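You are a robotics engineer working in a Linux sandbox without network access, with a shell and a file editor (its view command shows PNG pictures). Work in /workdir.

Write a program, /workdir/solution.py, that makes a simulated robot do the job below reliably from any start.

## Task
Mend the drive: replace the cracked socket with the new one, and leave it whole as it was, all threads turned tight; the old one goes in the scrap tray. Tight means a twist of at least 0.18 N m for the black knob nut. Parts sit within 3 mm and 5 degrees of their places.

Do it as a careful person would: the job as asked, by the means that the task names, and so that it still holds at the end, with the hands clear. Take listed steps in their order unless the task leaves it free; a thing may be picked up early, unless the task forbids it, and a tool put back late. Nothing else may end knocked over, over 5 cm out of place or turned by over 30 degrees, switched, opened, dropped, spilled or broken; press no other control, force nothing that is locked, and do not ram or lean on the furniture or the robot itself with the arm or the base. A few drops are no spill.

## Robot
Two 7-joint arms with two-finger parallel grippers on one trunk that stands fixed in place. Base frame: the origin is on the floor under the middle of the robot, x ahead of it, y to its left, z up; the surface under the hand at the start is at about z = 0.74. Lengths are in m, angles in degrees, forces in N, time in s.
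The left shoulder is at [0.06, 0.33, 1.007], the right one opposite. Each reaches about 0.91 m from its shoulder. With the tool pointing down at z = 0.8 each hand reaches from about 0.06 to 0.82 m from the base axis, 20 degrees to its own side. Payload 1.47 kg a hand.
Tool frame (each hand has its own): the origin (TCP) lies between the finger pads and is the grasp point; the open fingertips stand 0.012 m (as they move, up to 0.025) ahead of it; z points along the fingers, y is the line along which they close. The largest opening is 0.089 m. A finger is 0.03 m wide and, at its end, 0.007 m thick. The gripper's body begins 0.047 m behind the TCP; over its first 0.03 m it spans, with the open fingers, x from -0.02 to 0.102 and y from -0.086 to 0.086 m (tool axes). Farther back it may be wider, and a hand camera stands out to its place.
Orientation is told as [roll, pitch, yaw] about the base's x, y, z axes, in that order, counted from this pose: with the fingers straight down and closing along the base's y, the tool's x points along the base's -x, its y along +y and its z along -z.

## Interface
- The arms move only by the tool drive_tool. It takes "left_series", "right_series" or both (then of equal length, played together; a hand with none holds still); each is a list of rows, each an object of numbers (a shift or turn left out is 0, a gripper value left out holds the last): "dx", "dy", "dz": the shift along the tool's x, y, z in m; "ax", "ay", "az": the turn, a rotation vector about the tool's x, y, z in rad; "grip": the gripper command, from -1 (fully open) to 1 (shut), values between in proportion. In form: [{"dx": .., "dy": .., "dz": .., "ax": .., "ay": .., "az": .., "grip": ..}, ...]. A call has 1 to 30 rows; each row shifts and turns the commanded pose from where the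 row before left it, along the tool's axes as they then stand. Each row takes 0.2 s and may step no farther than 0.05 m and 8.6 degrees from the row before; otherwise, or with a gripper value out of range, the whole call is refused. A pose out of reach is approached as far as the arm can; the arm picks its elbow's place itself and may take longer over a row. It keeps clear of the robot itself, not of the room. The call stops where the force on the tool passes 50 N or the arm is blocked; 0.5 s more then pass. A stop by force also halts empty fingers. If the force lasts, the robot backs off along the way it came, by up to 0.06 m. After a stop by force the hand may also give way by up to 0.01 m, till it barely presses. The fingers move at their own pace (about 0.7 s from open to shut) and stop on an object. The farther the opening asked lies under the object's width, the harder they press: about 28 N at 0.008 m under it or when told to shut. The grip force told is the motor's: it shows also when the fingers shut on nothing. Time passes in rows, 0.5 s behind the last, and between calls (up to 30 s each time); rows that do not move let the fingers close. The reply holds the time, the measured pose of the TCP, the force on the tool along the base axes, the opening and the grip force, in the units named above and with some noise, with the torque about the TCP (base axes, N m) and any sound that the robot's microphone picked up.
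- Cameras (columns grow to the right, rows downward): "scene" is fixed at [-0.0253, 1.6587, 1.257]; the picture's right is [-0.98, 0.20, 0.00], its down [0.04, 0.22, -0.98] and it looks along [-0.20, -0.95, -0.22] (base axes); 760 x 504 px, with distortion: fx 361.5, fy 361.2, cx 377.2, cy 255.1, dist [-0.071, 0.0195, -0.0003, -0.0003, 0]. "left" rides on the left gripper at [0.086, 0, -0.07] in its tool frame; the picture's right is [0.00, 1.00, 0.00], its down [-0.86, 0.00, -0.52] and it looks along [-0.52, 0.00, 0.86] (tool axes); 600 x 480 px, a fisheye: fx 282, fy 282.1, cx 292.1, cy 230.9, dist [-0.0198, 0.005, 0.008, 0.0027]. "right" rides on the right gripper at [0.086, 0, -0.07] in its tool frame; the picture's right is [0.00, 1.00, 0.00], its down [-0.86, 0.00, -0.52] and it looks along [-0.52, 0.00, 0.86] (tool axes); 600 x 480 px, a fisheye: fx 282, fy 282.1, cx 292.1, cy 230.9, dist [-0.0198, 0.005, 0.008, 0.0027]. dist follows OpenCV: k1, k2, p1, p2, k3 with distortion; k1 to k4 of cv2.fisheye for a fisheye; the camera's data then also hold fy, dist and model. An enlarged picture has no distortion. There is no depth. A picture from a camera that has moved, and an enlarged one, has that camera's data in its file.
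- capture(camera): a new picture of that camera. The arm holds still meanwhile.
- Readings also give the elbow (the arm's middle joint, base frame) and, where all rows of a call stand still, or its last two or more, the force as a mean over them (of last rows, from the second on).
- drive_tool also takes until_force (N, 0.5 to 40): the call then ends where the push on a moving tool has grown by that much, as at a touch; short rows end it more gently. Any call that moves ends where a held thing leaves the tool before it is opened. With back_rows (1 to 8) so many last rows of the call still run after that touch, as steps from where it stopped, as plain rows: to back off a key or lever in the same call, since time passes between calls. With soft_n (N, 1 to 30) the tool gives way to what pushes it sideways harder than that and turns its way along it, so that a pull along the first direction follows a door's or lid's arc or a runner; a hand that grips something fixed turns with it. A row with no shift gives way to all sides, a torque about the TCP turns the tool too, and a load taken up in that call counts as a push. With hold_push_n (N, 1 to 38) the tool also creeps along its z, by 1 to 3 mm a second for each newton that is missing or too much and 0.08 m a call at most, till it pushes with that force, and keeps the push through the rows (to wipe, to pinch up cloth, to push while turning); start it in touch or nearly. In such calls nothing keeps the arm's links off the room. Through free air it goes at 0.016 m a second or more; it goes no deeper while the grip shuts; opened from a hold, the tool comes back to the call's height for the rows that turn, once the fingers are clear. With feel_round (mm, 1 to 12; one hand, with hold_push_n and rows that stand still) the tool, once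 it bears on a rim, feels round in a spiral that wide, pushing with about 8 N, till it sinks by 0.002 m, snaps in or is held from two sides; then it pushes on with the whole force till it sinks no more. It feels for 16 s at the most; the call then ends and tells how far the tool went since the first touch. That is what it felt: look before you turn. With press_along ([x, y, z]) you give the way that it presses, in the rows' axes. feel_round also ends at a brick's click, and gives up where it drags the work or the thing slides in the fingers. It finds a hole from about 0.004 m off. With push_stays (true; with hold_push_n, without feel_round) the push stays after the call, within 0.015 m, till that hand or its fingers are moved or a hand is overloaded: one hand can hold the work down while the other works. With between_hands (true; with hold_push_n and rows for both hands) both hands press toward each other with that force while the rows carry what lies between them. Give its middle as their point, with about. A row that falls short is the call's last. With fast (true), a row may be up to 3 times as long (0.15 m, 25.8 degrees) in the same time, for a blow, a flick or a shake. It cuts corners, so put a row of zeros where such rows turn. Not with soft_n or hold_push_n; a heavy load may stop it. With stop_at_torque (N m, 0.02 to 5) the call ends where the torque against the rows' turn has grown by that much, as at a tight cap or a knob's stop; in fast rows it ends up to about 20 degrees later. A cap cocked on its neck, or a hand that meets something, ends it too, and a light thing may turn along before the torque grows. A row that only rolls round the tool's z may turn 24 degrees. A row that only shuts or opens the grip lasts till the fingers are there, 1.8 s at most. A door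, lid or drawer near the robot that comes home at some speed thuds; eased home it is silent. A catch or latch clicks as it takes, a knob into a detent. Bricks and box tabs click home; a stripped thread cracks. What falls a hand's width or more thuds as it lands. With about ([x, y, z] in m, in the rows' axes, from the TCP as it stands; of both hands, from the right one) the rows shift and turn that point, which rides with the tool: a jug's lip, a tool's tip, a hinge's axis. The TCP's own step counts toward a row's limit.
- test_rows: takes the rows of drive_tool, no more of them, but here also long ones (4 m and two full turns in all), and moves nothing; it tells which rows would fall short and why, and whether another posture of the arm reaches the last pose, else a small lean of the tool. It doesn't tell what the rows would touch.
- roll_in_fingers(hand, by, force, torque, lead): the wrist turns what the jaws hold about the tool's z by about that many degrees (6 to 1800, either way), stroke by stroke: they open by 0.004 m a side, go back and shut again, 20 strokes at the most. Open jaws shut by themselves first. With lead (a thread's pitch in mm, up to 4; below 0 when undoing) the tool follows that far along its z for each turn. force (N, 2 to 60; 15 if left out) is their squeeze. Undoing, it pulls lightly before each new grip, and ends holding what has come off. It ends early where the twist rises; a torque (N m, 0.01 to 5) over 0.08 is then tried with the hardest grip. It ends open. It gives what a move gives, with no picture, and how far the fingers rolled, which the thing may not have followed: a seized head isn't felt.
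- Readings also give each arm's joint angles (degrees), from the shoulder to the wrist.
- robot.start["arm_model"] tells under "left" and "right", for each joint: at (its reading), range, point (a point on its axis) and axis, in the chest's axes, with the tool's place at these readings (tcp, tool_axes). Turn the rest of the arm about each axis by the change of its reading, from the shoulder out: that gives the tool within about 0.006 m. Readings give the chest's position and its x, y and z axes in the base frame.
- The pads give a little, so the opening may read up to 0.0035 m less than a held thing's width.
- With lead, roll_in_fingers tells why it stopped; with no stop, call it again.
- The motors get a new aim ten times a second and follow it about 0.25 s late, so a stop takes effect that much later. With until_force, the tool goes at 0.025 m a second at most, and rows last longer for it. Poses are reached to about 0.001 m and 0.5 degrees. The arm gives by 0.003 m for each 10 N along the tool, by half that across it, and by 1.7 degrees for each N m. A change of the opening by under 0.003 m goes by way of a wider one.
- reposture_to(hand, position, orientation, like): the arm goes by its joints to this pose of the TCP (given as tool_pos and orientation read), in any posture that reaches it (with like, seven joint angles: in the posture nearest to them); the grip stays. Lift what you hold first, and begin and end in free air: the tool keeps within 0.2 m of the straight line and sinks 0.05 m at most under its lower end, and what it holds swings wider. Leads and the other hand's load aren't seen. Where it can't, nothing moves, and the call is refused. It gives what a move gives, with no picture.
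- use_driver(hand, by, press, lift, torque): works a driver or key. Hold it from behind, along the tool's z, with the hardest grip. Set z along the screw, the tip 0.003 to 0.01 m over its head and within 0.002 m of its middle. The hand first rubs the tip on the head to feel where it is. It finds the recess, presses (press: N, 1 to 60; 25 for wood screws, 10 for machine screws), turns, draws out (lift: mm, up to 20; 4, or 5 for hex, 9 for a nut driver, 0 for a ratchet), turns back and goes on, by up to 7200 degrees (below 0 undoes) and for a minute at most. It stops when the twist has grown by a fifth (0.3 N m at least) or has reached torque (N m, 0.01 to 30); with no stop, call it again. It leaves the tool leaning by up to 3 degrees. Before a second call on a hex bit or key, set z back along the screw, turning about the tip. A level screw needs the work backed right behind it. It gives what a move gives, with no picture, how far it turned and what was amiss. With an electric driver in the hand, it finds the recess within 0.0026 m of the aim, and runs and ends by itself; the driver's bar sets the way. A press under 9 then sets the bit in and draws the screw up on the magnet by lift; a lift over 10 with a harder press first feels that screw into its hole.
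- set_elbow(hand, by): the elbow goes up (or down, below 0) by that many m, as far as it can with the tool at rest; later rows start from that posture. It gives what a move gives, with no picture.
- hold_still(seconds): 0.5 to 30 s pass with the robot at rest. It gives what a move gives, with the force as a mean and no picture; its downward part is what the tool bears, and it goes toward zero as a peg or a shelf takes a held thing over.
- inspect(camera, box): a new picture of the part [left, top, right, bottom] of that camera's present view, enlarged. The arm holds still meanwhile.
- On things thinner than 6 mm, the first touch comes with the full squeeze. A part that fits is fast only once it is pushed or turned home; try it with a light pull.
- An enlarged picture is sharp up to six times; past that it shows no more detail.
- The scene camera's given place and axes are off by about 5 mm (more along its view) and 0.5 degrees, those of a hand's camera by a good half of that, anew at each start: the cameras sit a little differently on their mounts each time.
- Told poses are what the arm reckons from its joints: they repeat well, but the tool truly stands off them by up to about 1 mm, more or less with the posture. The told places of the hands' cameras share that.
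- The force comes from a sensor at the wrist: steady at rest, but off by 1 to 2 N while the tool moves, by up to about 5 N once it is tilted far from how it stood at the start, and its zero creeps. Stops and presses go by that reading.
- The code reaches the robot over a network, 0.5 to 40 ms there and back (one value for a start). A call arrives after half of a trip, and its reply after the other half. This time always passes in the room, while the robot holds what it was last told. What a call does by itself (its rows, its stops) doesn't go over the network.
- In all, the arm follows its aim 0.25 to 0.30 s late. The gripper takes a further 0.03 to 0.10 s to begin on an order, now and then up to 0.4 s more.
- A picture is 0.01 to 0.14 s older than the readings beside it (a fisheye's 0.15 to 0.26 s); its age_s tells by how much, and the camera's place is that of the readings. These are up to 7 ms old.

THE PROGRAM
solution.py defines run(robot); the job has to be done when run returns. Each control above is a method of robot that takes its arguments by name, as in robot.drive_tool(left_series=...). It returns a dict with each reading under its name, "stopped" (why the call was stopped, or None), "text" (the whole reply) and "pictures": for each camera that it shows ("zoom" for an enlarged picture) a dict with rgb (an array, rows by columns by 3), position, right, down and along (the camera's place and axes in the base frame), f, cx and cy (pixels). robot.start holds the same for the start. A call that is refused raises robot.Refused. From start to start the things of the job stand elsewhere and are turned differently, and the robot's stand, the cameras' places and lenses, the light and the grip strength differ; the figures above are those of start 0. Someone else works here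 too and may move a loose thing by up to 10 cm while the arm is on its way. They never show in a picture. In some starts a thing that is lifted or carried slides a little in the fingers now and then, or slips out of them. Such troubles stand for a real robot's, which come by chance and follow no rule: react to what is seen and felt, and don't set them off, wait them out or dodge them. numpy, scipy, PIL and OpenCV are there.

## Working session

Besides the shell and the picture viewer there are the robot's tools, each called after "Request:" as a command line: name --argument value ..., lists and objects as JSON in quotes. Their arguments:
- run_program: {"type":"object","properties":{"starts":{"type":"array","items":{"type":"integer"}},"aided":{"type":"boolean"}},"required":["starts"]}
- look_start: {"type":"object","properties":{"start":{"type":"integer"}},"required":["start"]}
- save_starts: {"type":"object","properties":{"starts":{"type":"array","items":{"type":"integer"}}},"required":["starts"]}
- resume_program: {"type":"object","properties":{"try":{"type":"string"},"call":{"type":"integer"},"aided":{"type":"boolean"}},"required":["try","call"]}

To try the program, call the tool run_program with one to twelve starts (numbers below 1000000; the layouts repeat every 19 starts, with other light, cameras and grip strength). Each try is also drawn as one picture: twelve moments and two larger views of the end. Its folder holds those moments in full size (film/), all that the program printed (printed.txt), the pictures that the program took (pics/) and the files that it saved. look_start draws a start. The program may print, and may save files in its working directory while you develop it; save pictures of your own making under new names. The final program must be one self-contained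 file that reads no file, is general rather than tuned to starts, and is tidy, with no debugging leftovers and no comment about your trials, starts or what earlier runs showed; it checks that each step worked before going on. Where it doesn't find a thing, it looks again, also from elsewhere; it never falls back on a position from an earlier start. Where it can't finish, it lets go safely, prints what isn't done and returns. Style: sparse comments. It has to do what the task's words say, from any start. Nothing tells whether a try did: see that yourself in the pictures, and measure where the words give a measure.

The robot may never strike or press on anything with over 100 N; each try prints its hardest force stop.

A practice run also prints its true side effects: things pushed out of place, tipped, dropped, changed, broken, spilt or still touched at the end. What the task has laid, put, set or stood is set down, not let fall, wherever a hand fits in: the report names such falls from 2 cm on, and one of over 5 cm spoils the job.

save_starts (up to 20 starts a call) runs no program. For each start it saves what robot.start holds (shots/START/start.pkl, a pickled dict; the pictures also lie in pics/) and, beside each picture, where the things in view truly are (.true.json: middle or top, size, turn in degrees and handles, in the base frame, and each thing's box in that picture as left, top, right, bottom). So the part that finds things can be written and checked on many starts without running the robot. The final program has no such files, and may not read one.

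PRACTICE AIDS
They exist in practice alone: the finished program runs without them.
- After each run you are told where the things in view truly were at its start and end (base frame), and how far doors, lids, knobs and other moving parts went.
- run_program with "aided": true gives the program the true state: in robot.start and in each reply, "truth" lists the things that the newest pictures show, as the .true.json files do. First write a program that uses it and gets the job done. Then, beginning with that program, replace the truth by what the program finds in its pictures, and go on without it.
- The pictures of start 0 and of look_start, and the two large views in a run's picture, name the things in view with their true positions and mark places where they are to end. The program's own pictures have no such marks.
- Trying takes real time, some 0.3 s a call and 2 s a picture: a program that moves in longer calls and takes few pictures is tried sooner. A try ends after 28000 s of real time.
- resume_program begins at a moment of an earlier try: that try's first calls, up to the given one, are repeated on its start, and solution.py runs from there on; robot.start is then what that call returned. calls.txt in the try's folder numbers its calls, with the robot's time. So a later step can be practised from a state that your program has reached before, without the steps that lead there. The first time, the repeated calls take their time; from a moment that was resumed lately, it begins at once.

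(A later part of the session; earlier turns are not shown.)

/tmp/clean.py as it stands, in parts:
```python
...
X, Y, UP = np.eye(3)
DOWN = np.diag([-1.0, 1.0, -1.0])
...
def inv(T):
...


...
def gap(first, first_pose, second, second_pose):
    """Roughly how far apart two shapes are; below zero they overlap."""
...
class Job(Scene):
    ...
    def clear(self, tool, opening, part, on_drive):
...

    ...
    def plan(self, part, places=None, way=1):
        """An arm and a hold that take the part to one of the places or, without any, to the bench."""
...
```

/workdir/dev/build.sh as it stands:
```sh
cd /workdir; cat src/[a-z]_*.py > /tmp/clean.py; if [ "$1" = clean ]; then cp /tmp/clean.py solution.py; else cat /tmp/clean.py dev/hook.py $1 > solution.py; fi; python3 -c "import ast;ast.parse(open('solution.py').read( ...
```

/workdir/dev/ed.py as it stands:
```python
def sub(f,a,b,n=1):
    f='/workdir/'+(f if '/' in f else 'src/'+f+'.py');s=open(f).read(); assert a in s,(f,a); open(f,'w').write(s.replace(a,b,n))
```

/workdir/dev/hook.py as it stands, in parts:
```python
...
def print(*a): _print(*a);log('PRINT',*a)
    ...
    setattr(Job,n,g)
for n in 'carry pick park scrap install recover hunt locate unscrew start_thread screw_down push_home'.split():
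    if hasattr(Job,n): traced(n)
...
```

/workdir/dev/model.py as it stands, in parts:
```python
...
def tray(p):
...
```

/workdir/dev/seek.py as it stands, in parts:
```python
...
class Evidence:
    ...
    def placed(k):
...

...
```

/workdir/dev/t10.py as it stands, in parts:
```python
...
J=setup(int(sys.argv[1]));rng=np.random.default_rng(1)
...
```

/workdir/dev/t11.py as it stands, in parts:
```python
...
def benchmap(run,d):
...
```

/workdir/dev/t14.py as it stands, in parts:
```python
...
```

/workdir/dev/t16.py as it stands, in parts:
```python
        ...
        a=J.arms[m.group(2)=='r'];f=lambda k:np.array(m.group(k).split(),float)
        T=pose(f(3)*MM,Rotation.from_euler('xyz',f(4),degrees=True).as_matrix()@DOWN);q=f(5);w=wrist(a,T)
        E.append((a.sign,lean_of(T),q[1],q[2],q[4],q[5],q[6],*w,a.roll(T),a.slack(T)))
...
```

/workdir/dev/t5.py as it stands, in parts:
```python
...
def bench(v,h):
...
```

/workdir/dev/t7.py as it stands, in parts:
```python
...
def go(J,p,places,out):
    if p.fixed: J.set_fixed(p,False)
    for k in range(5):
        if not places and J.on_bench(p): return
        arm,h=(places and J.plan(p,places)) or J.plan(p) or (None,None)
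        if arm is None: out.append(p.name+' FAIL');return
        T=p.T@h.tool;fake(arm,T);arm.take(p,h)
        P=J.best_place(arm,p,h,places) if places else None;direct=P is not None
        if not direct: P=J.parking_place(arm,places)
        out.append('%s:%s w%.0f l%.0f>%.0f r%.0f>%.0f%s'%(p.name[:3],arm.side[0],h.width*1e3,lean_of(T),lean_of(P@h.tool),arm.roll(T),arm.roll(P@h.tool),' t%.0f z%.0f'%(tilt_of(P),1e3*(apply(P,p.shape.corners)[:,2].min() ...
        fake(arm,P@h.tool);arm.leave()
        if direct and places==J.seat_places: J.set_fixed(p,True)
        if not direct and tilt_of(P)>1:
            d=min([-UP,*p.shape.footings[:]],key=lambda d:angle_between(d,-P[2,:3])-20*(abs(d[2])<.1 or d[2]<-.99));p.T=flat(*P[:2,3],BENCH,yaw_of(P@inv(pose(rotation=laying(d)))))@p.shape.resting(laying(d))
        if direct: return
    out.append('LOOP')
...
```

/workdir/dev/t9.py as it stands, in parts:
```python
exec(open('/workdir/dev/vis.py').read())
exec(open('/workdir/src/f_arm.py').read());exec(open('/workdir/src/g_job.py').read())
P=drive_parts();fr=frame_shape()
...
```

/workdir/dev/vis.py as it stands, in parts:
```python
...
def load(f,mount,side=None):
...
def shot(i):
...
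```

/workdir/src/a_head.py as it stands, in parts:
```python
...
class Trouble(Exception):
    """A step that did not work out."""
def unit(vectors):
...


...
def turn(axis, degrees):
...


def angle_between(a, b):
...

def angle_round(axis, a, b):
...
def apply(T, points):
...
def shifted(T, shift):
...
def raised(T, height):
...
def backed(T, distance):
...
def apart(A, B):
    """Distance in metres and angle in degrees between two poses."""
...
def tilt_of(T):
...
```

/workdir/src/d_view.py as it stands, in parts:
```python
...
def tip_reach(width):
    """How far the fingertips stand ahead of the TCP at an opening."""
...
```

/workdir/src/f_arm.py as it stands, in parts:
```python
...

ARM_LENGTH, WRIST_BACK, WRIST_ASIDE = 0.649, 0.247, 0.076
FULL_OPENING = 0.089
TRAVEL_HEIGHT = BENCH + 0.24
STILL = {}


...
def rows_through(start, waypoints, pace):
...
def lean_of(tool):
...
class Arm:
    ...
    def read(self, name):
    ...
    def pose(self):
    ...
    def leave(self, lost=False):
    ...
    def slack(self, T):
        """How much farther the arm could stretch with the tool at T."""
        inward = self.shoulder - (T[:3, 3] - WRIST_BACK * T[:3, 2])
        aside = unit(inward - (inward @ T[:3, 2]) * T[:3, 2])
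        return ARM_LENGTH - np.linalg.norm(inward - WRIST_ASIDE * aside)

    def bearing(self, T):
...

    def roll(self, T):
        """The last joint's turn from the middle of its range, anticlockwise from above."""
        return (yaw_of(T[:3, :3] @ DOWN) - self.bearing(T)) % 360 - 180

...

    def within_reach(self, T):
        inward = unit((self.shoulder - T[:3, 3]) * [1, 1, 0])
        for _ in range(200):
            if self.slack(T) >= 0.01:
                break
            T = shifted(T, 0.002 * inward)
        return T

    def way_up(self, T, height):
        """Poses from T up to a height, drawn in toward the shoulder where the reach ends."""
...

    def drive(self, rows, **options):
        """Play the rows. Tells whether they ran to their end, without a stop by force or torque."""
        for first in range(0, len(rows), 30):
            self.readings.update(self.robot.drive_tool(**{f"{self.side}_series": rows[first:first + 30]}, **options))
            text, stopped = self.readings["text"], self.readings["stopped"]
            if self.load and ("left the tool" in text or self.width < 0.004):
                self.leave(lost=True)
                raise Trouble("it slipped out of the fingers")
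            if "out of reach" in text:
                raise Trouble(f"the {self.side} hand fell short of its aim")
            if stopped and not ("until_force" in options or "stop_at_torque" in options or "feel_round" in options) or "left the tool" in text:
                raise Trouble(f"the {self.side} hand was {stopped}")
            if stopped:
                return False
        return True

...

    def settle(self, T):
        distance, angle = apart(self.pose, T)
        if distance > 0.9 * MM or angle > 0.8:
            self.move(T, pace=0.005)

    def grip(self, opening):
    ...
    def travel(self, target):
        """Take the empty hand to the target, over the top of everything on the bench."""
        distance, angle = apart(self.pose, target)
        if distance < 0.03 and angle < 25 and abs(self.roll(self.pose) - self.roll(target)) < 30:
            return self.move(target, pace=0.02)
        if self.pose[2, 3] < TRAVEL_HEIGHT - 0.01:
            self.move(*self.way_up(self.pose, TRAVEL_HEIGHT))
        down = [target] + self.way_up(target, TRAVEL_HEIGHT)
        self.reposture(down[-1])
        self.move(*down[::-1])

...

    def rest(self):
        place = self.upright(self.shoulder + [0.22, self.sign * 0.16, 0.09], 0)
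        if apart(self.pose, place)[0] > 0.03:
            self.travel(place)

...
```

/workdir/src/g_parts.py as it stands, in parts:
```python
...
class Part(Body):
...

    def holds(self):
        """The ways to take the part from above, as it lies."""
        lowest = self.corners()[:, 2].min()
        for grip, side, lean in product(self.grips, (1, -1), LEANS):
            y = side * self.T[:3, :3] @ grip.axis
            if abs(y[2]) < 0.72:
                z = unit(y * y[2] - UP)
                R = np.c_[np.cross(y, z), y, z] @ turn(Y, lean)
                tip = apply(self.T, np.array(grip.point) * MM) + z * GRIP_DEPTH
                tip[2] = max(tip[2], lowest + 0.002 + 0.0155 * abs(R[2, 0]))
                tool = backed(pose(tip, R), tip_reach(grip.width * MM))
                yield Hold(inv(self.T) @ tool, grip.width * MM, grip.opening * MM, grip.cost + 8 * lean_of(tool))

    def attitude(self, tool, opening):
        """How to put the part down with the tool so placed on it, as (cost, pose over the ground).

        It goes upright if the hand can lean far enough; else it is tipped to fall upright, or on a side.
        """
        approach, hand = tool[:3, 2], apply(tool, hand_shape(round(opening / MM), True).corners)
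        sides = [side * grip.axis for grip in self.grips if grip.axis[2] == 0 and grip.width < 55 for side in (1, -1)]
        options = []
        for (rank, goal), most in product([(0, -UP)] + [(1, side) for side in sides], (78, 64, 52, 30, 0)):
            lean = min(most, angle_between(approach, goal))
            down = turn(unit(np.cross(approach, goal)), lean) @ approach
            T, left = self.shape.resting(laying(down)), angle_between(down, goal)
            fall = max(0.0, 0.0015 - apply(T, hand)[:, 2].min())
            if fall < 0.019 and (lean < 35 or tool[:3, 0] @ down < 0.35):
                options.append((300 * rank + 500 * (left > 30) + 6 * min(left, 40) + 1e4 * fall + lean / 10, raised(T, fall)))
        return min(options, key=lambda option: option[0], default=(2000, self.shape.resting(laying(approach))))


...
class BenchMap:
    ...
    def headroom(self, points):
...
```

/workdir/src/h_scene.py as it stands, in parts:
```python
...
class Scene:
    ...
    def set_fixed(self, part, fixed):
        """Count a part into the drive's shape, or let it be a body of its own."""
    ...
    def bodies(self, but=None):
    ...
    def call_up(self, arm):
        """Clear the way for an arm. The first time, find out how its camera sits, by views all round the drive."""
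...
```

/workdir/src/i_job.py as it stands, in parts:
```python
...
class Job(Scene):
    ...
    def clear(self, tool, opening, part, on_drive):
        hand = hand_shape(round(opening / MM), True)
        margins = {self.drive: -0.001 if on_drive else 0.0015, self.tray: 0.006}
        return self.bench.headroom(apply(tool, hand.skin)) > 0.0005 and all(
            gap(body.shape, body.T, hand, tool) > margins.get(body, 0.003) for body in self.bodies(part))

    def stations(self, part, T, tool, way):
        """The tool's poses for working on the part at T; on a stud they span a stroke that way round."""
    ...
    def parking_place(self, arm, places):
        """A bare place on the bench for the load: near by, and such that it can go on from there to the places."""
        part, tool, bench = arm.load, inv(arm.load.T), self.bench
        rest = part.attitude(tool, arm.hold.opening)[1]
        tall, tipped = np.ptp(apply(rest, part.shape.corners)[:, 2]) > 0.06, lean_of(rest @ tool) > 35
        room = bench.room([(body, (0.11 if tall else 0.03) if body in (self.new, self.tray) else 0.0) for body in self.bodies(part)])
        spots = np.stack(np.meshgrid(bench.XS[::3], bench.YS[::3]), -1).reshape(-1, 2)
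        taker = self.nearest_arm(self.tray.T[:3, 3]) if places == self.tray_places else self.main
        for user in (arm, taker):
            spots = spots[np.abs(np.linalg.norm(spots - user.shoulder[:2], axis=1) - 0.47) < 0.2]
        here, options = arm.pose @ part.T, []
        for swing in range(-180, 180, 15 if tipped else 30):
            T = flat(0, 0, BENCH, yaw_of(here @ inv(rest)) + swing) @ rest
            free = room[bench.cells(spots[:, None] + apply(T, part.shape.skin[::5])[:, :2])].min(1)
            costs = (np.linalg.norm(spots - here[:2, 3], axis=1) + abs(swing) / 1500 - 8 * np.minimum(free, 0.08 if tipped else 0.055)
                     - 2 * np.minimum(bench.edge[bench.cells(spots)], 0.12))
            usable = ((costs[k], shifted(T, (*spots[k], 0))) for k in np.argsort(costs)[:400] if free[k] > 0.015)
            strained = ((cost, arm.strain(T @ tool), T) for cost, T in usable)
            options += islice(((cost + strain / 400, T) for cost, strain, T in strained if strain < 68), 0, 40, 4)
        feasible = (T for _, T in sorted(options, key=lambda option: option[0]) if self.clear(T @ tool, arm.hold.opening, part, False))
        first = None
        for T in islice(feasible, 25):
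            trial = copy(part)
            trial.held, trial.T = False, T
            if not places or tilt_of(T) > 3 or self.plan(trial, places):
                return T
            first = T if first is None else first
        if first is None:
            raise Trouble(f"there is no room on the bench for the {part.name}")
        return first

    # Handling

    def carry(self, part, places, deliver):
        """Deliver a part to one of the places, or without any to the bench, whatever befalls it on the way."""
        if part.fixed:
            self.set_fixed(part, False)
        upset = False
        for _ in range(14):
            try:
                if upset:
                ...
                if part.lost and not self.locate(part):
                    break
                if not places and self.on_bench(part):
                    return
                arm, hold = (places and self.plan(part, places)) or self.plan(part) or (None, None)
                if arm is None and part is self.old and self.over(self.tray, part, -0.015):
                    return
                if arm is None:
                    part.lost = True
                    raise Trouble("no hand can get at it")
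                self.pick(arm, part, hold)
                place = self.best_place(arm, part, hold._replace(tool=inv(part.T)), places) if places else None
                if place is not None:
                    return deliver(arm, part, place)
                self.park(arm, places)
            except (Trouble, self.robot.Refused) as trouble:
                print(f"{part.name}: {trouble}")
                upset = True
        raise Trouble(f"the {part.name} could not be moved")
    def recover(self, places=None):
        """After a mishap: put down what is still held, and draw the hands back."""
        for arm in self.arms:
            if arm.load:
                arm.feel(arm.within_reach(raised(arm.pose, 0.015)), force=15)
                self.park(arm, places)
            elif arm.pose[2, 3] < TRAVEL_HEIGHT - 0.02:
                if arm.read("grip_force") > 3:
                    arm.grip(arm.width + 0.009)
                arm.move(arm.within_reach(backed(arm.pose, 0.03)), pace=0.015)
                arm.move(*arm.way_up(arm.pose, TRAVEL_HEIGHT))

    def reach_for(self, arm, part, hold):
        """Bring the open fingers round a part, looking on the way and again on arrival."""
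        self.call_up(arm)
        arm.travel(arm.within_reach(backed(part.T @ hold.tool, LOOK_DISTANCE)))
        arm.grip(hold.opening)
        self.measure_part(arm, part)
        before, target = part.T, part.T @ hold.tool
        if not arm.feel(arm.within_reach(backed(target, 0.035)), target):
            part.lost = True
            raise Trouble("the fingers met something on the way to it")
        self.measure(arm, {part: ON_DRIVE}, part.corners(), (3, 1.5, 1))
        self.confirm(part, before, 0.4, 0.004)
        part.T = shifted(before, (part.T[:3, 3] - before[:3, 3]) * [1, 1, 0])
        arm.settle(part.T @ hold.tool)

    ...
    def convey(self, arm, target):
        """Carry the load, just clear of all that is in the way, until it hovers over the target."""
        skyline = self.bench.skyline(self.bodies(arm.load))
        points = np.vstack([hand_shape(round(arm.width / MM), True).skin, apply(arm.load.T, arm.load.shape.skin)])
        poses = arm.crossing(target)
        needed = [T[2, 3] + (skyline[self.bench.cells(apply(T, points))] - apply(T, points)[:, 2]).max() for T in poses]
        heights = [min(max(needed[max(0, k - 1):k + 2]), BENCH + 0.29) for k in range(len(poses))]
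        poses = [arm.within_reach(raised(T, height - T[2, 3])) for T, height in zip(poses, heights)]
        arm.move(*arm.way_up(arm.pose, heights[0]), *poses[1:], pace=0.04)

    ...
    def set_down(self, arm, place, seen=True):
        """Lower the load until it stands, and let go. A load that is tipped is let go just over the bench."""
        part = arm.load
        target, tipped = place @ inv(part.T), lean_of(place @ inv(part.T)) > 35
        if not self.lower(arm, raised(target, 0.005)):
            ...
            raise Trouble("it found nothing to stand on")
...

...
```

View /tmp/m.png

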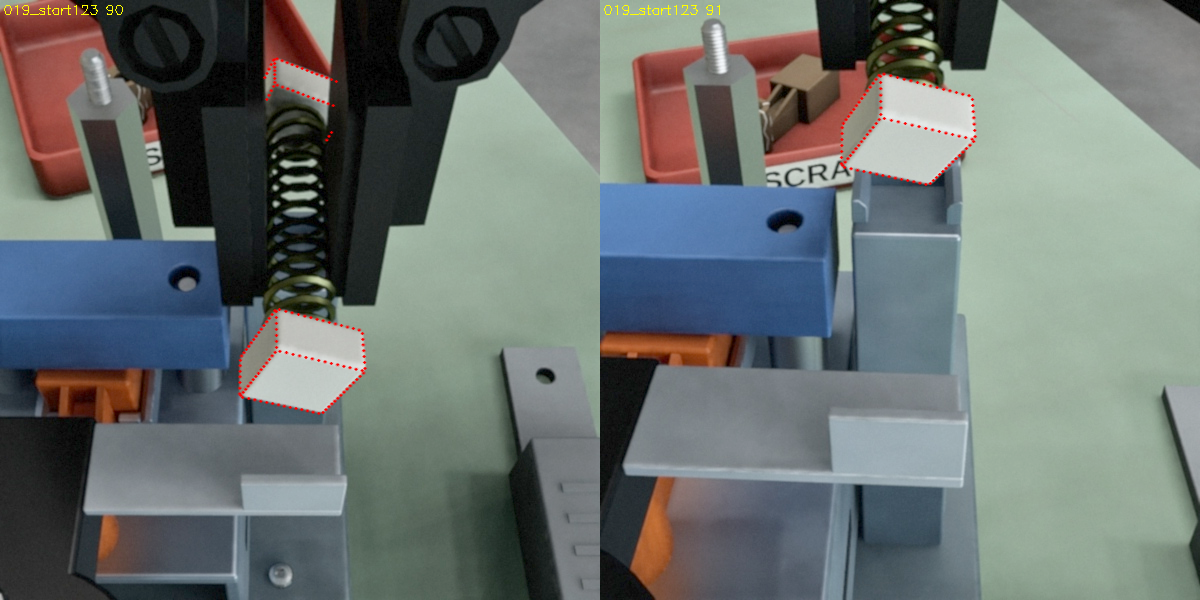

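```bash
cd /workdir && cat > /tmp/e.py <<'E'
exec(open('/workdir/dev/ed.py').read())
sub('f_arm','ARM_LENGTH, WRIST_BACK, WRIST_ASIDE = 0.649, 0.247, 0.076\n','UPPER_ARM, FOREARM, FOREARM_CRANK, WRIST_BACK, WRIST_ASIDE = 0.298, 0.351, 12.75, 0.247, 0.076\n')
sub('f_arm','STILL = {}\n','TIPPED = 35\nSTILL = {}\n')
sub('f_arm','return ARM_LENGTH - np','return UPPER_ARM + FOREARM - np')
s=open('/workdir/src/f_arm.py').read()
i=s.index('    def roll(self, T):');j=s.index('    def within_reach')
s=s[:i]+'''    def wrist(self, T):
        """The last three joints' turns, if the elbow is up in the plane of the arm."""
        z = T[:3, 2]
        forearm = back = T[:3, 3] - WRIST_BACK * z - self.shoulder
        for _ in range(2):
            aside = unit(forearm - (forearm @ z) * z)
            x, y, rise = back - WRIST_ASIDE * aside
            reach, hinge = np.linalg.norm([x, y, rise]), unit(np.array([-y, x, 0]))
            droop = np.degrees(np.arccos(min(1, (FOREARM ** 2 + reach ** 2 - UPPER_ARM ** 2) / (2 * FOREARM * reach))))
            forearm = turn(hinge, droop + FOREARM_CRANK) @ [x, y, rise] / reach
        aside = forearm - (forearm @ z) * z
        return angle_round(forearm, aside - z, np.cross(hinge, forearm)), angle_between(forearm, z), angle_round(z, T[:3, 0], aside)

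    def roll(self, T):
        """The last joint's turn from the middle of its range, anticlockwise from above."""
        return self.wrist(T)[2]

    def strain(self, T, reserve=True):
        """How awkward a pose is; infinite if it is out of reach."""
        slack = self.slack(T)
        if not 0.005 + 0.007 * reserve <= slack <= 0.42:
            return np.inf
        twist, bend, roll = np.abs(self.wrist(T))
        return np.inf if twist > 125 or bend < 15 or roll > 166 - 14 * reserve else roll / 2 + 1500 * max(0, 0.03 - slack)

'''+s[j:]
s=s.replace('''        return angle_round(forearm, aside - z, np.cross(hinge, forearm)), angle''','''        return angle_round(forearm, np.cross(forearm, z), hinge), angle''')
i=s.index('    def drive(self');j=s.index('    def settle')
s=s[:i]+'''    def call(self, control, **arguments):
        self.readings.update(control(**arguments))
        if self.load and ("left the tool" in self.readings["text"] or self.width < 0.004):
            self.leave(lost=True)
            raise Trouble("it slipped out of the fingers")

    def check_arrival(self, T):
        distance, angle = apart(self.pose, T)
        if distance > 0.009 or angle > 6:
            raise Trouble(f"the {self.side} hand fell short of its aim")

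    def drive(self, rows, **options):
        """Play the rows. Tells whether they ran to their end, without a stop by force or torque."""
        for first in range(0, len(rows), 30):
            self.call(self.robot.drive_tool, **{f"{self.side}_series": rows[first:first + 30]}, **options)
            stopped = self.readings["stopped"]
            if stopped and ("left the tool" in stopped or not options.keys() & {"until_force", "stop_at_torque", "feel_round"}):
                raise Trouble(f"the {self.side} hand was {stopped}")
            if stopped:
                return False
        return True

    def move(self, *waypoints, pace=0.045):
        self.drive(rows_through(self.pose, waypoints, pace) + [STILL])
        self.check_arrival(waypoints[-1])

    def feel(self, *waypoints, force=5.0, pace=0.005):
        """Move slowly and stop at a touch. Tells whether the way was free."""
        free = self.drive(rows_through(self.pose, waypoints, pace) + [STILL], until_force=force)
        if free:
            self.check_arrival(waypoints[-1])
        return free

'''+s[j:]
i=s.index('        if self.pose[2, 3] < TRAVEL_HEIGHT - 0.01:');j=s.index('    def rest(self)')
s=s[:i]+'''        self.hover(target)
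        self.move(*self.way_up(target, TRAVEL_HEIGHT)[::-1], target)

    def hover(self, target):
        """Go up, and then by the joints to the pose over the target, with the elbow up in the plane of the arm."""
        if self.pose[2, 3] < TRAVEL_HEIGHT - 0.01:
            self.move(*self.way_up(self.pose, TRAVEL_HEIGHT))
        T = self.way_up(target, TRAVEL_HEIGHT)[-1]
        twist, bend, roll = self.wrist(T)
        like = np.array([-self.sign * self.bearing(T), 15, 0, 115, self.sign * twist, bend, self.sign * roll])
        angles = Rotation.from_matrix(T[:3, :3] @ DOWN).as_euler("xyz", degrees=True)
        self.call(self.robot.reposture_to, hand=self.side, position=T[:3, 3].tolist(), orientation=angles.tolist(), like=like.tolist())
        self.check_arrival(T)

'''+s[j:]
open('/workdir/src/f_arm.py','w').write(s)
sub('g_parts','(lean < 35 or','(lean < TIPPED or')
sub('i_job','''        margins = {self.drive: -0.001 if on_drive else 0.0015, self.tray: 0.006}
        return self.bench.headroom(apply(tool, hand.skin)) > 0.0005 and all(
            gap(body.shape, body.T, hand, tool) > margins.get(body, 0.003) for body in self.bodies(part))''','''        margins = {self.drive: -0.001 if on_drive else 0.0015, self.tray: 0.006}
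        wrist = raised(backed(tool, WRIST_BACK), WRIST_ASIDE)[:3, 3]
        return self.bench.headroom(apply(tool, hand.skin)) > 0.0005 and all(
            gap(body.shape, body.T, hand, tool) > margins.get(body, 0.003) and body.shape.distance(apply(inv(body.T), wrist)) > 0.07
            for body in self.bodies(part))''')
sub('i_job','lean_of(rest @ tool) > 35','lean_of(rest @ tool) > TIPPED')
sub('i_job','if strain < 68), 0, 40, 4)','if strain < (76 if tipped else 68)), 0, 40, 4)')
sub('i_job','lean_of(place @ inv(part.T)) > 35','lean_of(place @ inv(part.T)) > TIPPED')
sub('i_job','''        skyline = self.bench.skyline(self.bodies(arm.load))
''','''        if max(lean_of(arm.pose), lean_of(target)) > TIPPED:
            return arm.hover(target)
        skyline = self.bench.skyline(self.bodies(arm.load))
''')
sub('i_job','''                arm.move(arm.within_reach(backed(arm.pose, 0.03)), pace=0.015)
''','''                with suppress(Trouble):
                    arm.move(arm.within_reach(backed(arm.pose, 0.03)), pace=0.015)
''')
sub('i_job','''                    part.lost = True
                    raise Trouble("no hand can get at it")
''','''                    self.drag(part)
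                    continue
''')
sub('i_job','''            trial = copy(part)
            trial.held, trial.T = False, T
            if not places or tilt_of(T) > 3 or self.plan(trial, places):''','''            if not places or tilt_of(T) > 3 or self.plan(part.placed(T), places):''')
sub('g_parts','''    def holds(self):''','''    def placed(self, T):
        """A stand-in for the part, lying at T."""
        trial = copy(self)
        trial.held, trial.T = False, T
        return trial

    def holds(self):''')
sub('i_job','''    # Handling
''','''    def slides(self, part):
        """The shifts by which a part can slide to where a hand could grip it, shortest first."""
        def gaps(shift):
            T = shifted(part.T, shift)
            room = [gap(part.shape, T, body.shape, body.T) for body in self.bodies(part)]
            return np.array(room + [self.bench.headroom(apply(T, part.shape.skin)) + 0.003])

        least = np.minimum(gaps(0), 0.002) - 0.002
        for distance, heading in product((0.025, 0.05, 0.08), range(0, 360, 20)):
            shift = turn(UP, heading) @ X * distance
            if (all((gaps(share * shift) > least).all() for share in (1, 0.7, 0.4, 0.2))
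                    and self.plan(part.placed(shifted(part.T, 0.7 * shift))) and self.plan(part.placed(shifted(part.T, shift)))):
                yield shift

    def presses(self, part):
        """The ways to put the shut fingertips on top of a part, as (arm, pose)."""
        inside = apply(part.T, part.shape.filling)
        middle, skin = inside.mean(0), apply(part.T, part.shape.skin)
        spots = [middle] + [(middle + 2 * point) / 3 for point in inside[:4]]
        for lean, spot, arm, roll in product((0, 20, 34), spots, self.arms, range(-135, 136, 15)):
            top = skin[np.hypot(*(skin - spot)[:, :2].T) < 0.016, 2].max(initial=spot[2])
            upright = arm.upright((*spot[:2], top), roll)
            R = turn(turn(UP, arm.bearing(upright)) @ Y, -lean) @ upright[:3, :3]
            edge = np.r_[-np.array([0.015, 0.007]) * np.sign(R[2, :2].round(1)), tip_reach(0)]
            yield arm, pose(upright[:3, 3] - R @ edge, R)

    # Handling
''')
sub('i_job','''    def reach_for(self''','''    def drag(self, part):
        """Put the fingertips on a part that no hand can grip, and slide it out into the open."""
        part.lost = True
        ways = [(arm, tool) for arm, tool in self.presses(part) if arm.strain(tool) < 70 and self.clear(tool, 0.001, part, False)]
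        for shift in self.slides(part) if ways else ():
            for arm, tool in ways:
                if arm.strain(shifted(tool, shift)) < np.inf and self.clear(shifted(tool, shift), 0.001, part, False):
                    self.call_up(arm)
                    arm.travel(arm.within_reach(raised(tool, 0.04)))
                    arm.grip(0.003)
                    if not arm.feel(raised(tool, -0.004), force=3):
                        rows = [STILL] * 4 + rows_through(arm.pose, [shifted(arm.pose, shift)], 0.004)
                        arm.drive(rows, hold_push_n=5, press_along=(-arm.pose[2, :3]).tolist())
                    part.T = shifted(part.T, shift)
                    return
        raise Trouble("no hand can get at it")

    def reach_for(self''')
E
python3 /tmp/e.py; python3 - <<'E'
import re
s=open('/workdir/dev/t16.py').read()
s=s.replace("w=wrist(a,T)","w=(*a.wrist(T),0)")
open('/workdir/dev/t16.py','w').write(s)
E
python3 dev/t16.py $(ls runs | grep -E "^0(18|19|20)") | cut -c1-150; time python3 dev/t7.py 0 6 11 17 13
```

```text
1 0 4528 q5 [ 2. 12. 23.] [2.] q6 [0. 1. 3.] min q6 24.0 q7 [ 1.  7. 12.] roll [ 1.  7. 12.] slack [-357. -130.   -9.] [-40. -20.  -9.]
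1 3 594 q5 [ 5. 13. 29.] [4.] q6 [0. 1. 2.] min q6 26.0 q7 [ 2.  6. 12.] roll [ 2.  6. 12.] slack [-302.  -22.   -9.] [-39. -18.  -9.]
1 15 224 q5 [ 7. 21. 27.] [21.] q6 [1. 3. 6.] min q6 7.0 q7 [ 3. 12. 18.] roll [ 3. 12. 18.] slack [-301.  -50.   -9.] [-34. -27.  -9.]
1 35 84 q5 [ 3.  9. 11.] [194.] q6 [ 3. 12. 19.] min q6 31.0 q7 [  2.   9. 356.] roll [  2.   9. 356.] slack [-512. -241.  -38.] [-38. -38. -38.]
-1 0 314 q5 [ 2.  8. 17.] [2.] q6 [0. 1. 2.] min q6 34.0 q7 [ 1.  5. 11.] roll [ 1.  5. 11.] slack [-259.  -11.   -8.] [-39. -11.  -8.]
-1 3 55 q5 [5. 7. 8.] [5.] q6 [0. 1. 1.] min q6 32.0 q7 [2. 4. 4.] roll [2. 4. 4.] slack [-210.  -18.   -9.] [-34. -17.  -9.]
-1 15 24 q5 [ 7.  9. 10.] [17.] q6 [0. 1. 1.] min q6 60.0 q7 [3. 4. 4.] roll [3. 4. 4.] slack [-153.  -12.   -9.] [-36. -11.  -9.]
0 | cra:l w67 l0>0 r16>35 | new:l w67 l0>0 r50>16 | 14 | 3s
6 | sec:l w29 l5>5 r-38>1 | cra:r w67 l9>9 r-33>-29 | new:l w67 l0>0 r149>26 | sec:l w29 l5>5 r1>46 | 14 | 3s
11 | sec:l w29 l19>19 r-71>-56 | cra:r w67 l5>5 r-8>-11 | new:l w67 l0>0 r-10>49 | sec:l w29 l13>13 r28>52 | 14 | 3s
17 | sec:l w29 l13>13 r-71>-24 | cra:r w67 l19>19 r50>-69 | new:r w67 l19>19 r-117>50 | spr:l w12 l19>19 r29>14 | sec:l w29 l9>9 r34>46 | 14 | 3s
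13 | cra:r w67 l9>9 r-60>59 | new:l w67 l9>9 r-114>2 | 14 | 3s
real	0m22.416s
user	0m29.088s
sys	0m0.304s
```

```bash
cd /workdir && cat dev/t10.py; cat dev/t11.sh; ls /tmp/found* | wc -l; time bash dev/t11.sh 2>&1 | grep -c . ; cat /tmp/o1 /tmp/o2 2>/dev/null | grep -c XX
```

```text
__name__='x';exec(open('/workdir/dev/t7.py').read())
J=setup(int(sys.argv[1]));rng=np.random.default_rng(1)
for p in J.parts[1:-1]:
    J.set_fixed(p,False);T0=p.T
    for R in p.rests()[1:]:
        p.T=flat(.45,.35,BENCH,rng.uniform(0,360))@p.shape.resting(R);out=[];t=time.time()
        try: go(J,p,J.seat_places,out)
        except Trouble as e: out.append(str(e))
        print((-R[2]).round(1),*out,'%.0fs'%(time.time()-t),sep=' | ',flush=True)
        if p.fixed: J.set_fixed(p,False)
    p.lost=True
    J.parts[0].lost=True
    if J.parts[0].fixed: J.set_fixed(J.parts[0],False)
cd /workdir;export OMP_NUM_THREADS=1; (timeout 900 python3 dev/t11.py 20 22 24 26 28 49 > /tmp/a.txt 2>&1 & timeout 900 python3 dev/t11.py 21 23 25 27 29 31 > /tmp/b.txt 2>&1; wait); cat /tmp/a.txt /tmp/b.txt | sort -k3,3 | sed 's/ knob nut//; s/  */ /g' | awk '/XX|Error|File/{print;next}{n[$3]++}END{for(k in n)printf "%s %d ok; ",k,n[k]}'; cat /tmp/a.txt /tmp/b.txt | grep -v XX | sed -E 's/.*zoom s([0-9.]+) m([0-9.]+).*/\2/' | sort | head -8| tr '\n' ' '
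68
4
0
real	8m10.823s
user	14m12.329s
sys	0m26.772s
```

```bash
cd /workdir && cat /tmp/a.txt /tmp/b.txt | grep -E "XX|Error" | sed 's/  */ /g'; cat /tmp/a.txt /tmp/b.txt | wc -l; cat /tmp/a.txt /tmp/b.txt | grep -v XX | sed -E 's/.*zoom s([0-9.]+) m([0-9.]+).*/\2/' | sort | head -8| tr '\n' ' '; python3 - <<'E'
exec(open('/workdir/dev/ed.py').read())
sub('dev/t7.py',"        if arm is None: out.append(p.name+' FAIL');return\n","""        if arm is None:
            p.lost=True;t=time.time();ways=[(a,T) for a,T in J.presses(p) if a.strain(T)<70 and J.clear(T,.001,p,False)]
            got=next(((s,a,T) for s in J.slides(p) for a,T in ways if a.strain(shifted(T,s))<np.inf and J.clear(shifted(T,s),.001,p,False)),None) if ways else None;p.lost=False
            if got is None: out.append(p.name+' FAIL ways %d'%len(ways));return
            out.append('DRAG %s l%.0f %.0fs'%((got[0]*1e3).round(),lean_of(got[2]),time.time()-t));p.T=shifted(p.T,got[0]);continue
""")
E
export OMP_NUM_THREADS=1; (python3 dev/t10.py 0 > /tmp/o1 2>&1 & python3 dev/t14.py 20 21 22 23 24 25 26 27 28 29 31 49 > /tmp/o2 2>&1; wait); cut -c1-220 /tmp/o1; grep -E "DRAG|FAIL|LOOP|room|Error|l[4-8][0-9] r|>[4-8][0-9] r" /tmp/o2 | cut -c1-250; wc -l /tmp/o2
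```

```text
24 53 keeper foot 72 tilt 160 | wide s2.91 e 1.1 -144 (best 0) | zoom s2.54 m0.81 e 2.0 -139 XX| 6s 6s
25 44 motor foot -52 tilt 90 | wide s1.34 e 39.9 -1 (best 40) XX| zoom s1.39 m0.40 e 38.9 0 XX| 8s 8s
25 53 keeper foot 0 tilt 82 | wide s2.66 e 1.6 4 (best 1) | zoom s2.93 m0.88 e 1.8 16 XX| 6s 7s
68
0.52 0.60 0.61 0.64 0.67 0.68 0.71 0.73 [-0. -0.  1.] | sec:l w29 l19>71 r-13>-152 t90 z2 | sec:l w29 l19>71 r-65>-152 | sec:l w29 l0>0 r-10>85 | 3s
[ 0.3  0.6 -0.7] | sec:l w29 l30>13 r23>51 | 0s
[ 0.9 -0.4 -0. ] | sec:l w29 l19>71 r16>-151 | sec:l w29 l0>0 r-19>80 | 2s
[-0. -0.  1.] | gua:l w37 l19>64 r-13>63 t114 z1 | gua:l w29 l13>64 r-25>66 t26 z0 | gua:l w37 l0>0 r-40>-77 | 1s
[ 0.  1. -0.] | gua:l w29 l13>64 r-49>-99 t26 z0 | gua:l w37 l0>0 r83>-77 | 0s
[-1. -0. -0.] | spr:l w12 l9>64 r-23>-151 t17 z1 | spr:l w12 l0>0 r87>-73 | 1s
[ 0.3  1.  -0. ] | mot:l w48 l9>78 r2>-152 t1 z0 | mot:l w52 l0>0 r8>98 | 2s
[-0.3  1.  -0. ] | mot:l w48 l21>75 r-82>-151 | mot:l w52 l0>0 r-38>98 | 2s
[-0.6 -0.8 -0. ] | mot:l w48 l26>78 r3>150 t5 z0 | mot:l w52 l0>0 r-79>-82 | 1s
[-1.  -0.   0.1] | mot:l w48 l11>78 r-147>151 t11 z0 | mot:l w52 l0>0 r-42>-82 | 1s
[ 0.9 -0.  -0.3] | mot:l w52 l0>70 r-79>-152 | mot:l w52 l0>0 r71>98 | 2s
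[ 0.6 -0.7 -0.5] | mot:l w52 l51>20 r-87>75 | 0s
[0.4 0.1 0.9] | mot:l w48 l0>66 r124>-150 t90 z0 | mot:l w52 l0>70 r-137>-151 | mot:l w52 l0>0 r51>98 | 4s
[ 0.  -0.2  1. ] | mot:l w48 l5>74 r-152>152 t90 z0 | mot:l w48 l35>78 r110>145 t5 z0 | mot:l w52 l0>0 r34>98 | 4s
[ 1. -0. -0.] | kee:l w68 l19>71 r63>147 | kee:l w22 l5>5 r-149>16 | 1s
[ 0. -1. -0.] | kee:l w22 l19>64 r43>152 t7 z1 | kee:l w22 l0>0 r-113>17 | 1s
[ 0. -1. -0.] | cra:l w67 l19>71 r-26>-152 | cra:l w67 l0>0 r75>16 | 1s
[ 0.  1. -0.] | cra:l w67 l19>71 r-80>-152 | cra:l w67 l0>0 r-113>16 | 1s
[ 0.1 -0.   1. ] | cra:l w67 l20>71 r-6>-152 t90 z4 | cra:l w67 l19>71 r-60>-152 | cra:l w67 l0>0 r-92>16 | 1s
[ 1. -0. -0.] | cra:l w22 l19>71 r55>149 | cra:l w67 l9>9 r-151>13 | 1s
20 | 26 | [ -73. -116.   18.] | t90 | gua:l w29 l13>64 r23>-63 t26 z0 | gua:l w37 l0>0 r38>59 | 1s
20 | 44 | [  35. -125.   41.] | t82 | mot:l w48 l21>78 r-135>-149 t23 z0 | mot:l w52 l0>0 r-12>55 | 2s
20 | 53 | [-56. 146.  13.] | t90 | kee:l w68 l19>71 r55>135 | kee:l w22 l0>0 r-15>-26 | 1s
20 | 71 | [ 29. 165.  12.] | t89 | new:l w67 l19>70 r61>135 | new:l w67 l0>0 r73>-28 | 1s
22 | 8 | [-205.   14.   17.] | t88 | fir:l w29 l28>78 r-43>-151 t10 z6 | fir:l w29 l0>0 r6>84 | 1s
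22 | 53 | [80. -4. 87.] | t35 | DRAG [23. -9.  0.] l0 2s | kee:l w22 l35>6 r38>20 | 2s
23 | 26 | [-26.  78.  23.] | t61 | gua:l w29 l32>64 r-83>-37 t26 z0 | gua:l w37 l0>0 r-8>112 | 0s
23 | 44 | [-41.  95.  42.] | t97 | mot:l w48 l19>78 r42>132 | mot:l w52 l0>0 r16>-72 | 1s
23 | 53 | [-70. -61.  24.] | t89 | kee:r w68 l19>70 r115>-146 | kee:l w22 l0>0 r-72>27 | 1s
24 | 8 | [-64. 102.  11.] | t178 | fir:l w29 l13>75 r88>-151 t90 z2 | fir:l w29 l13>77 r-40>-145 | fir:l w29 l0>0 r-18>88 | 2s
24 | 44 | [-91. 105.  49.] | t95 | mot:l w48 l27>76 r33>-131 | mot:l w52 l0>0 r4>116 | 1s
25 | 8 | [-103.  -50.   29.] | t90 | fir:l w29 l19>13 r-137>-19 t90 z0 | fir:l w29 l19>71 r134>-138 | fir:l w29 l0>0 r4>82 | 2s
25 | 44 | [  95. -269.   35.] | t90 | mot:l w48 l13>77 r-106>150 | mot:l w52 l0>0 r-11>-70 | 2s
25 | 53 | [ 19. -92.  19.] | t98 | kee:r w68 l31>68 r57>136 | kee:l w22 l0>0 r79>28 | 1s
25 | 71 | [-53. -32.  26.] | t89 | new:l w20 l5>2 r21>26 t90 z0 | new:l w67 l19>71 r78>147 | new:l w67 l0>0 r-64>26 | 1s
26 | 8 | [-105. -137.   12.] | t180 | fir:l w29 l19>71 r10>-151 t90 z2 | fir:l w29 l13>77 r-50>-149 | fir:l w29 l0>0 r10>96 | 2s
27 | 28 | [-25.  91.  19.] | t90 | gua:l w29 l9>64 r-70>-43 t26 z1 | gua:l w37 l0>0 r-16>-33 | 0s
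27 | 46 | [-165.  207.   38.] | t88 | mot:l w48 l9>78 r106>127 t1 z0 | mot:l w52 l0>0 r15>-35 | 1s
28 | 8 | [-84. 152.  18.] | t90 | fir:l w29 l27>71 r-72>-134 | fir:l w29 l0>0 r20>89 | 1s
28 | 35 | [-27. -62.  20.] | t1 | spring pack FAIL ways 0 | 1s
28 | 44 | [-61. -87.  43.] | t88 | mot:l w48 l9>78 r40>-151 t1 z0 | mot:l w52 l0>0 r-23>73 | 2s
28 | 53 | [88. 84. 12.] | t90 | kee:l w68 l19>71 r-20>-141 | kee:l w22 l0>0 r35>-8 | 1s
29 | 8 | [-279. -146.   11.] | t179 | fir:l w29 l19>71 r13>151 t90 z2 | fir:l w29 l19>71 r71>151 | fir:l w29 l0>0 r20>87 | 2s
29 | 44 | [-34. -53.  36.] | t95 | DRAG [-23.  -9.   0.] l0 8s | mot:l w48 l10>78 r-151>-148 t23 z0 | mot:l w52 l0>0 r34>-74 | 11s
49 | 8 | [-117.  -22.   24.] | t179 | fir:l w29 l19>71 r-116>-150 t90 z2 | fir:l w29 l19>71 r-86>-149 | fir:l w29 l0>0 r-21>87 | 3s
68 /tmp/o2
```

```bash
cd /workdir && cat > /tmp/e.py <<'E'
exec(open('/workdir/dev/ed.py').read())
sub('i_job','''        for lean, spot, arm, roll in product((0, 20, 34), spots, self.arms, range(-135, 136, 15)):
            top = skin[np.hypot(*(skin - spot)[:, :2].T) < 0.016, 2].max(initial=spot[2])
            upright = arm.upright((*spot[:2], top), roll)
            R = turn(turn(UP, arm.bearing(upright)) @ Y, -lean) @ upright[:3, :3]
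            edge = np.r_[-np.array([0.015, 0.007]) * np.sign(R[2, :2].round(1)), tip_reach(0)]
            yield arm, pose(upright[:3, 3] - R @ edge, R)
''','''        leans = [np.eye(3)] + [turn(turn(UP, heading) @ X, lean) for lean in (17, 33) for heading in range(0, 360, 45)]
        for lean, spot, yaw in product(leans, spots, range(0, 360, 15)):
            top = skin[np.hypot(*(skin - spot)[:, :2].T) < 0.016, 2].max(initial=spot[2])
            R = lean @ turn(UP, yaw) @ DOWN
            lowest_edge = np.r_[-np.array([0.015, 0.007]) * np.sign(R[2, :2].round(1)), tip_reach(0)]
            tool = pose(np.r_[spot[:2], top] - R @ lowest_edge, R)
            yield from ((arm, tool) for arm in self.arms if self.can_press(arm, tool, part))

    def can_press(self, arm, tool, part):
        return arm.strain(tool) < 80 and self.clear(tool, 0.001, part, False)
''')
sub('i_job','''        ways = [(arm, tool) for arm, tool in self.presses(part) if arm.strain(tool) < 70 and self.clear(tool, 0.001, part, False)]
''','''        ways = list(islice(self.presses(part), 40))
''')
sub('i_job','''                if arm.strain(shifted(tool, shift)) < np.inf and self.clear(shifted(tool, shift), 0.001, part, False):''','''                if self.can_press(arm, shifted(tool, shift), part):''')
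sub('dev/t7.py',"ways=[(a,T) for a,T in J.presses(p) if a.strain(T)<70 and J.clear(T,.001,p,False)]","ways=list(islice(J.presses(p),40))")
sub('dev/t7.py',"if a.strain(shifted(T,s))<np.inf and J.clear(shifted(T,s),.001,p,False))","if J.can_press(a,shifted(T,s),p))")
sub('dev/hook.py',"'carry pick park","'drag carry pick park")
E
python3 /tmp/e.py; export OMP_NUM_THREADS=1; python3 dev/t14.py 28 29 22 | grep -E "DRAG|FAIL"
cat > dev/t18.py <<'E'
# plannability of located poses in a forced-drop run: t18.py run locnumber
__name__='x';exec(open('/workdir/dev/t7.py').read());exec(open('/workdir/dev/t11.py').read().split('def scene',1)[1].join(['def scene','']))
for run,n in zip(sys.argv[1::2],sys.argv[2::2]):
    d=pickle.load(open(f'/workdir/runs/{run}/loc{int(n):03d}.pk','rb'));d['first']=int(n)
    V,L=shot(int(run.split('start')[1])%19);R.start=V[0].d;J=Job(R);J.bench=benchmap(run,d);J.drive.T=d['drive'];J.tray.T=d['tray'];J.tray.lost=False
    for p,(n,T,fixed,lost,off) in zip(J.parts,d['parts']): p.T,p.fixed,p.lost,p.offset=T,fixed,lost,off
    part=[p for p in J.parts if p.name==d['name']][0];J.set_fixed(part,False);part.lost=False;out=[]
    go(J,part,J.seat_places,out);print(run,*out,sep=' | ')
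E
python3 dev/t18.py 019_start120 80 019_start123 108 019_start124 113; ls runs/019_start120/loc* | head -4
```

```text
28 | 35 | [-27. -62.  20.] | t1 | DRAG [19. 16.  0.] l17 4s | spr:l w61 l30>29 r99>77 | spr:l w12 l0>0 r61>-101 | 5s
29 | 44 | [-34. -53.  36.] | t95 | DRAG [-23.  -9.   0.] l0 7s | mot:l w48 l10>78 r-151>-148 t23 z0 | mot:l w52 l0>0 r34>-74 | 10s
22 | 53 | [80. -4. 87.] | t35 | DRAG [23. -9.  0.] l0 1s | kee:l w22 l35>6 r38>20 | 2s
runs/019_start120/loc045.pk
runs/019_start120/loc068.pk
runs/019_start120/loc074.pk
runs/019_start120/loc080.pkTraceback (most recent call last):
  File "/workdir/dev/t18.py", line 5, in <module>
    V,L=shot(int(run.split('start')[1])%19);R.start=V[0].d;J=Job(R);J.bench=benchmap(run,d);J.drive.T=d['drive'];J.tray.T=d['tray'];J.tray.lost=False
                                                                            ~~~~~~~~^^^^^^^
  File "<string>", line 18, in benchmap
_pickle.PicklingError: Can't pickle <class 'x.BenchMap'>: import of module 'x' failed
```

```bash
cd /workdir && ls && ls dev src && wc -l src/* && cat dev/build.sh && cat dev/t18.py
```

```text
dev
old
pics
runs
shots
solution.py
src
start0
dev:
build.sh
c1.py
dg.py
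e1.py
e2.py
e3.py
e4.py
e5.py
e6.py
e7.py
ed.py
hook.py
kin.py
lg.sh
lib0.py
model.py
mont.py
pk.py
pv.py
r1.py
r2.py
r3.py
seek.py
sheet.py
t1.py
t10.py
t11.py
t11.sh
t12.py
t13.py
t14.py
t15.py
t16.py
t17.py
t17.sh
t18.py
t2.py
t3.py
t4.py
t5.py
t6.py
t7.py
t8.py
t9.py
tri.py
vis.py
x_data.py
x_drop.py
x_nut.py
x_nut2.py
x_tip.py

src:
a_head.py
b_solid.py
c_parts.py
d_view.py
e_find.py
f_arm.py
g_parts.py
h_scene.py
i_job.py
  113 src/a_head.py
  149 src/b_solid.py
   59 src/c_parts.py
  238 src/d_view.py
  247 src/e_find.py
  209 src/f_arm.py
  120 src/g_parts.py
  176 src/h_scene.py
  450 src/i_job.py
 1761 total
cd /workdir; cat src/[a-z]_*.py > /tmp/clean.py; if [ "$1" = clean ]; then cp /tmp/clean.py solution.py; else cat /tmp/clean.py dev/hook.py $1 > solution.py; fi; python3 -c "import ast;ast.parse(open('solution.py').read())"; wc -l solution.py
# plannability of located poses in a forced-drop run: t18.py run locnumber
__name__='x';exec(open('/workdir/dev/t7.py').read());exec(open('/workdir/dev/t11.py').read().split('def scene',1)[1].join(['def scene','']))
for run,n in zip(sys.argv[1::2],sys.argv[2::2]):
    d=pickle.load(open(f'/workdir/runs/{run}/loc{int(n):03d}.pk','rb'));d['first']=int(n)
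    V,L=shot(int(run.split('start')[1])%19);R.start=V[0].d;J=Job(R);J.bench=benchmap(run,d);J.drive.T=d['drive'];J.tray.T=d['tray'];J.tray.lost=False
    for p,(n,T,fixed,lost,off) in zip(J.parts,d['parts']): p.T,p.fixed,p.lost,p.offset=T,fixed,lost,off
    part=[p for p in J.parts if p.name==d['name']][0];J.set_fixed(part,False);part.lost=False;out=[]
    go(J,part,J.seat_places,out);print(run,*out,sep=' | ')
```

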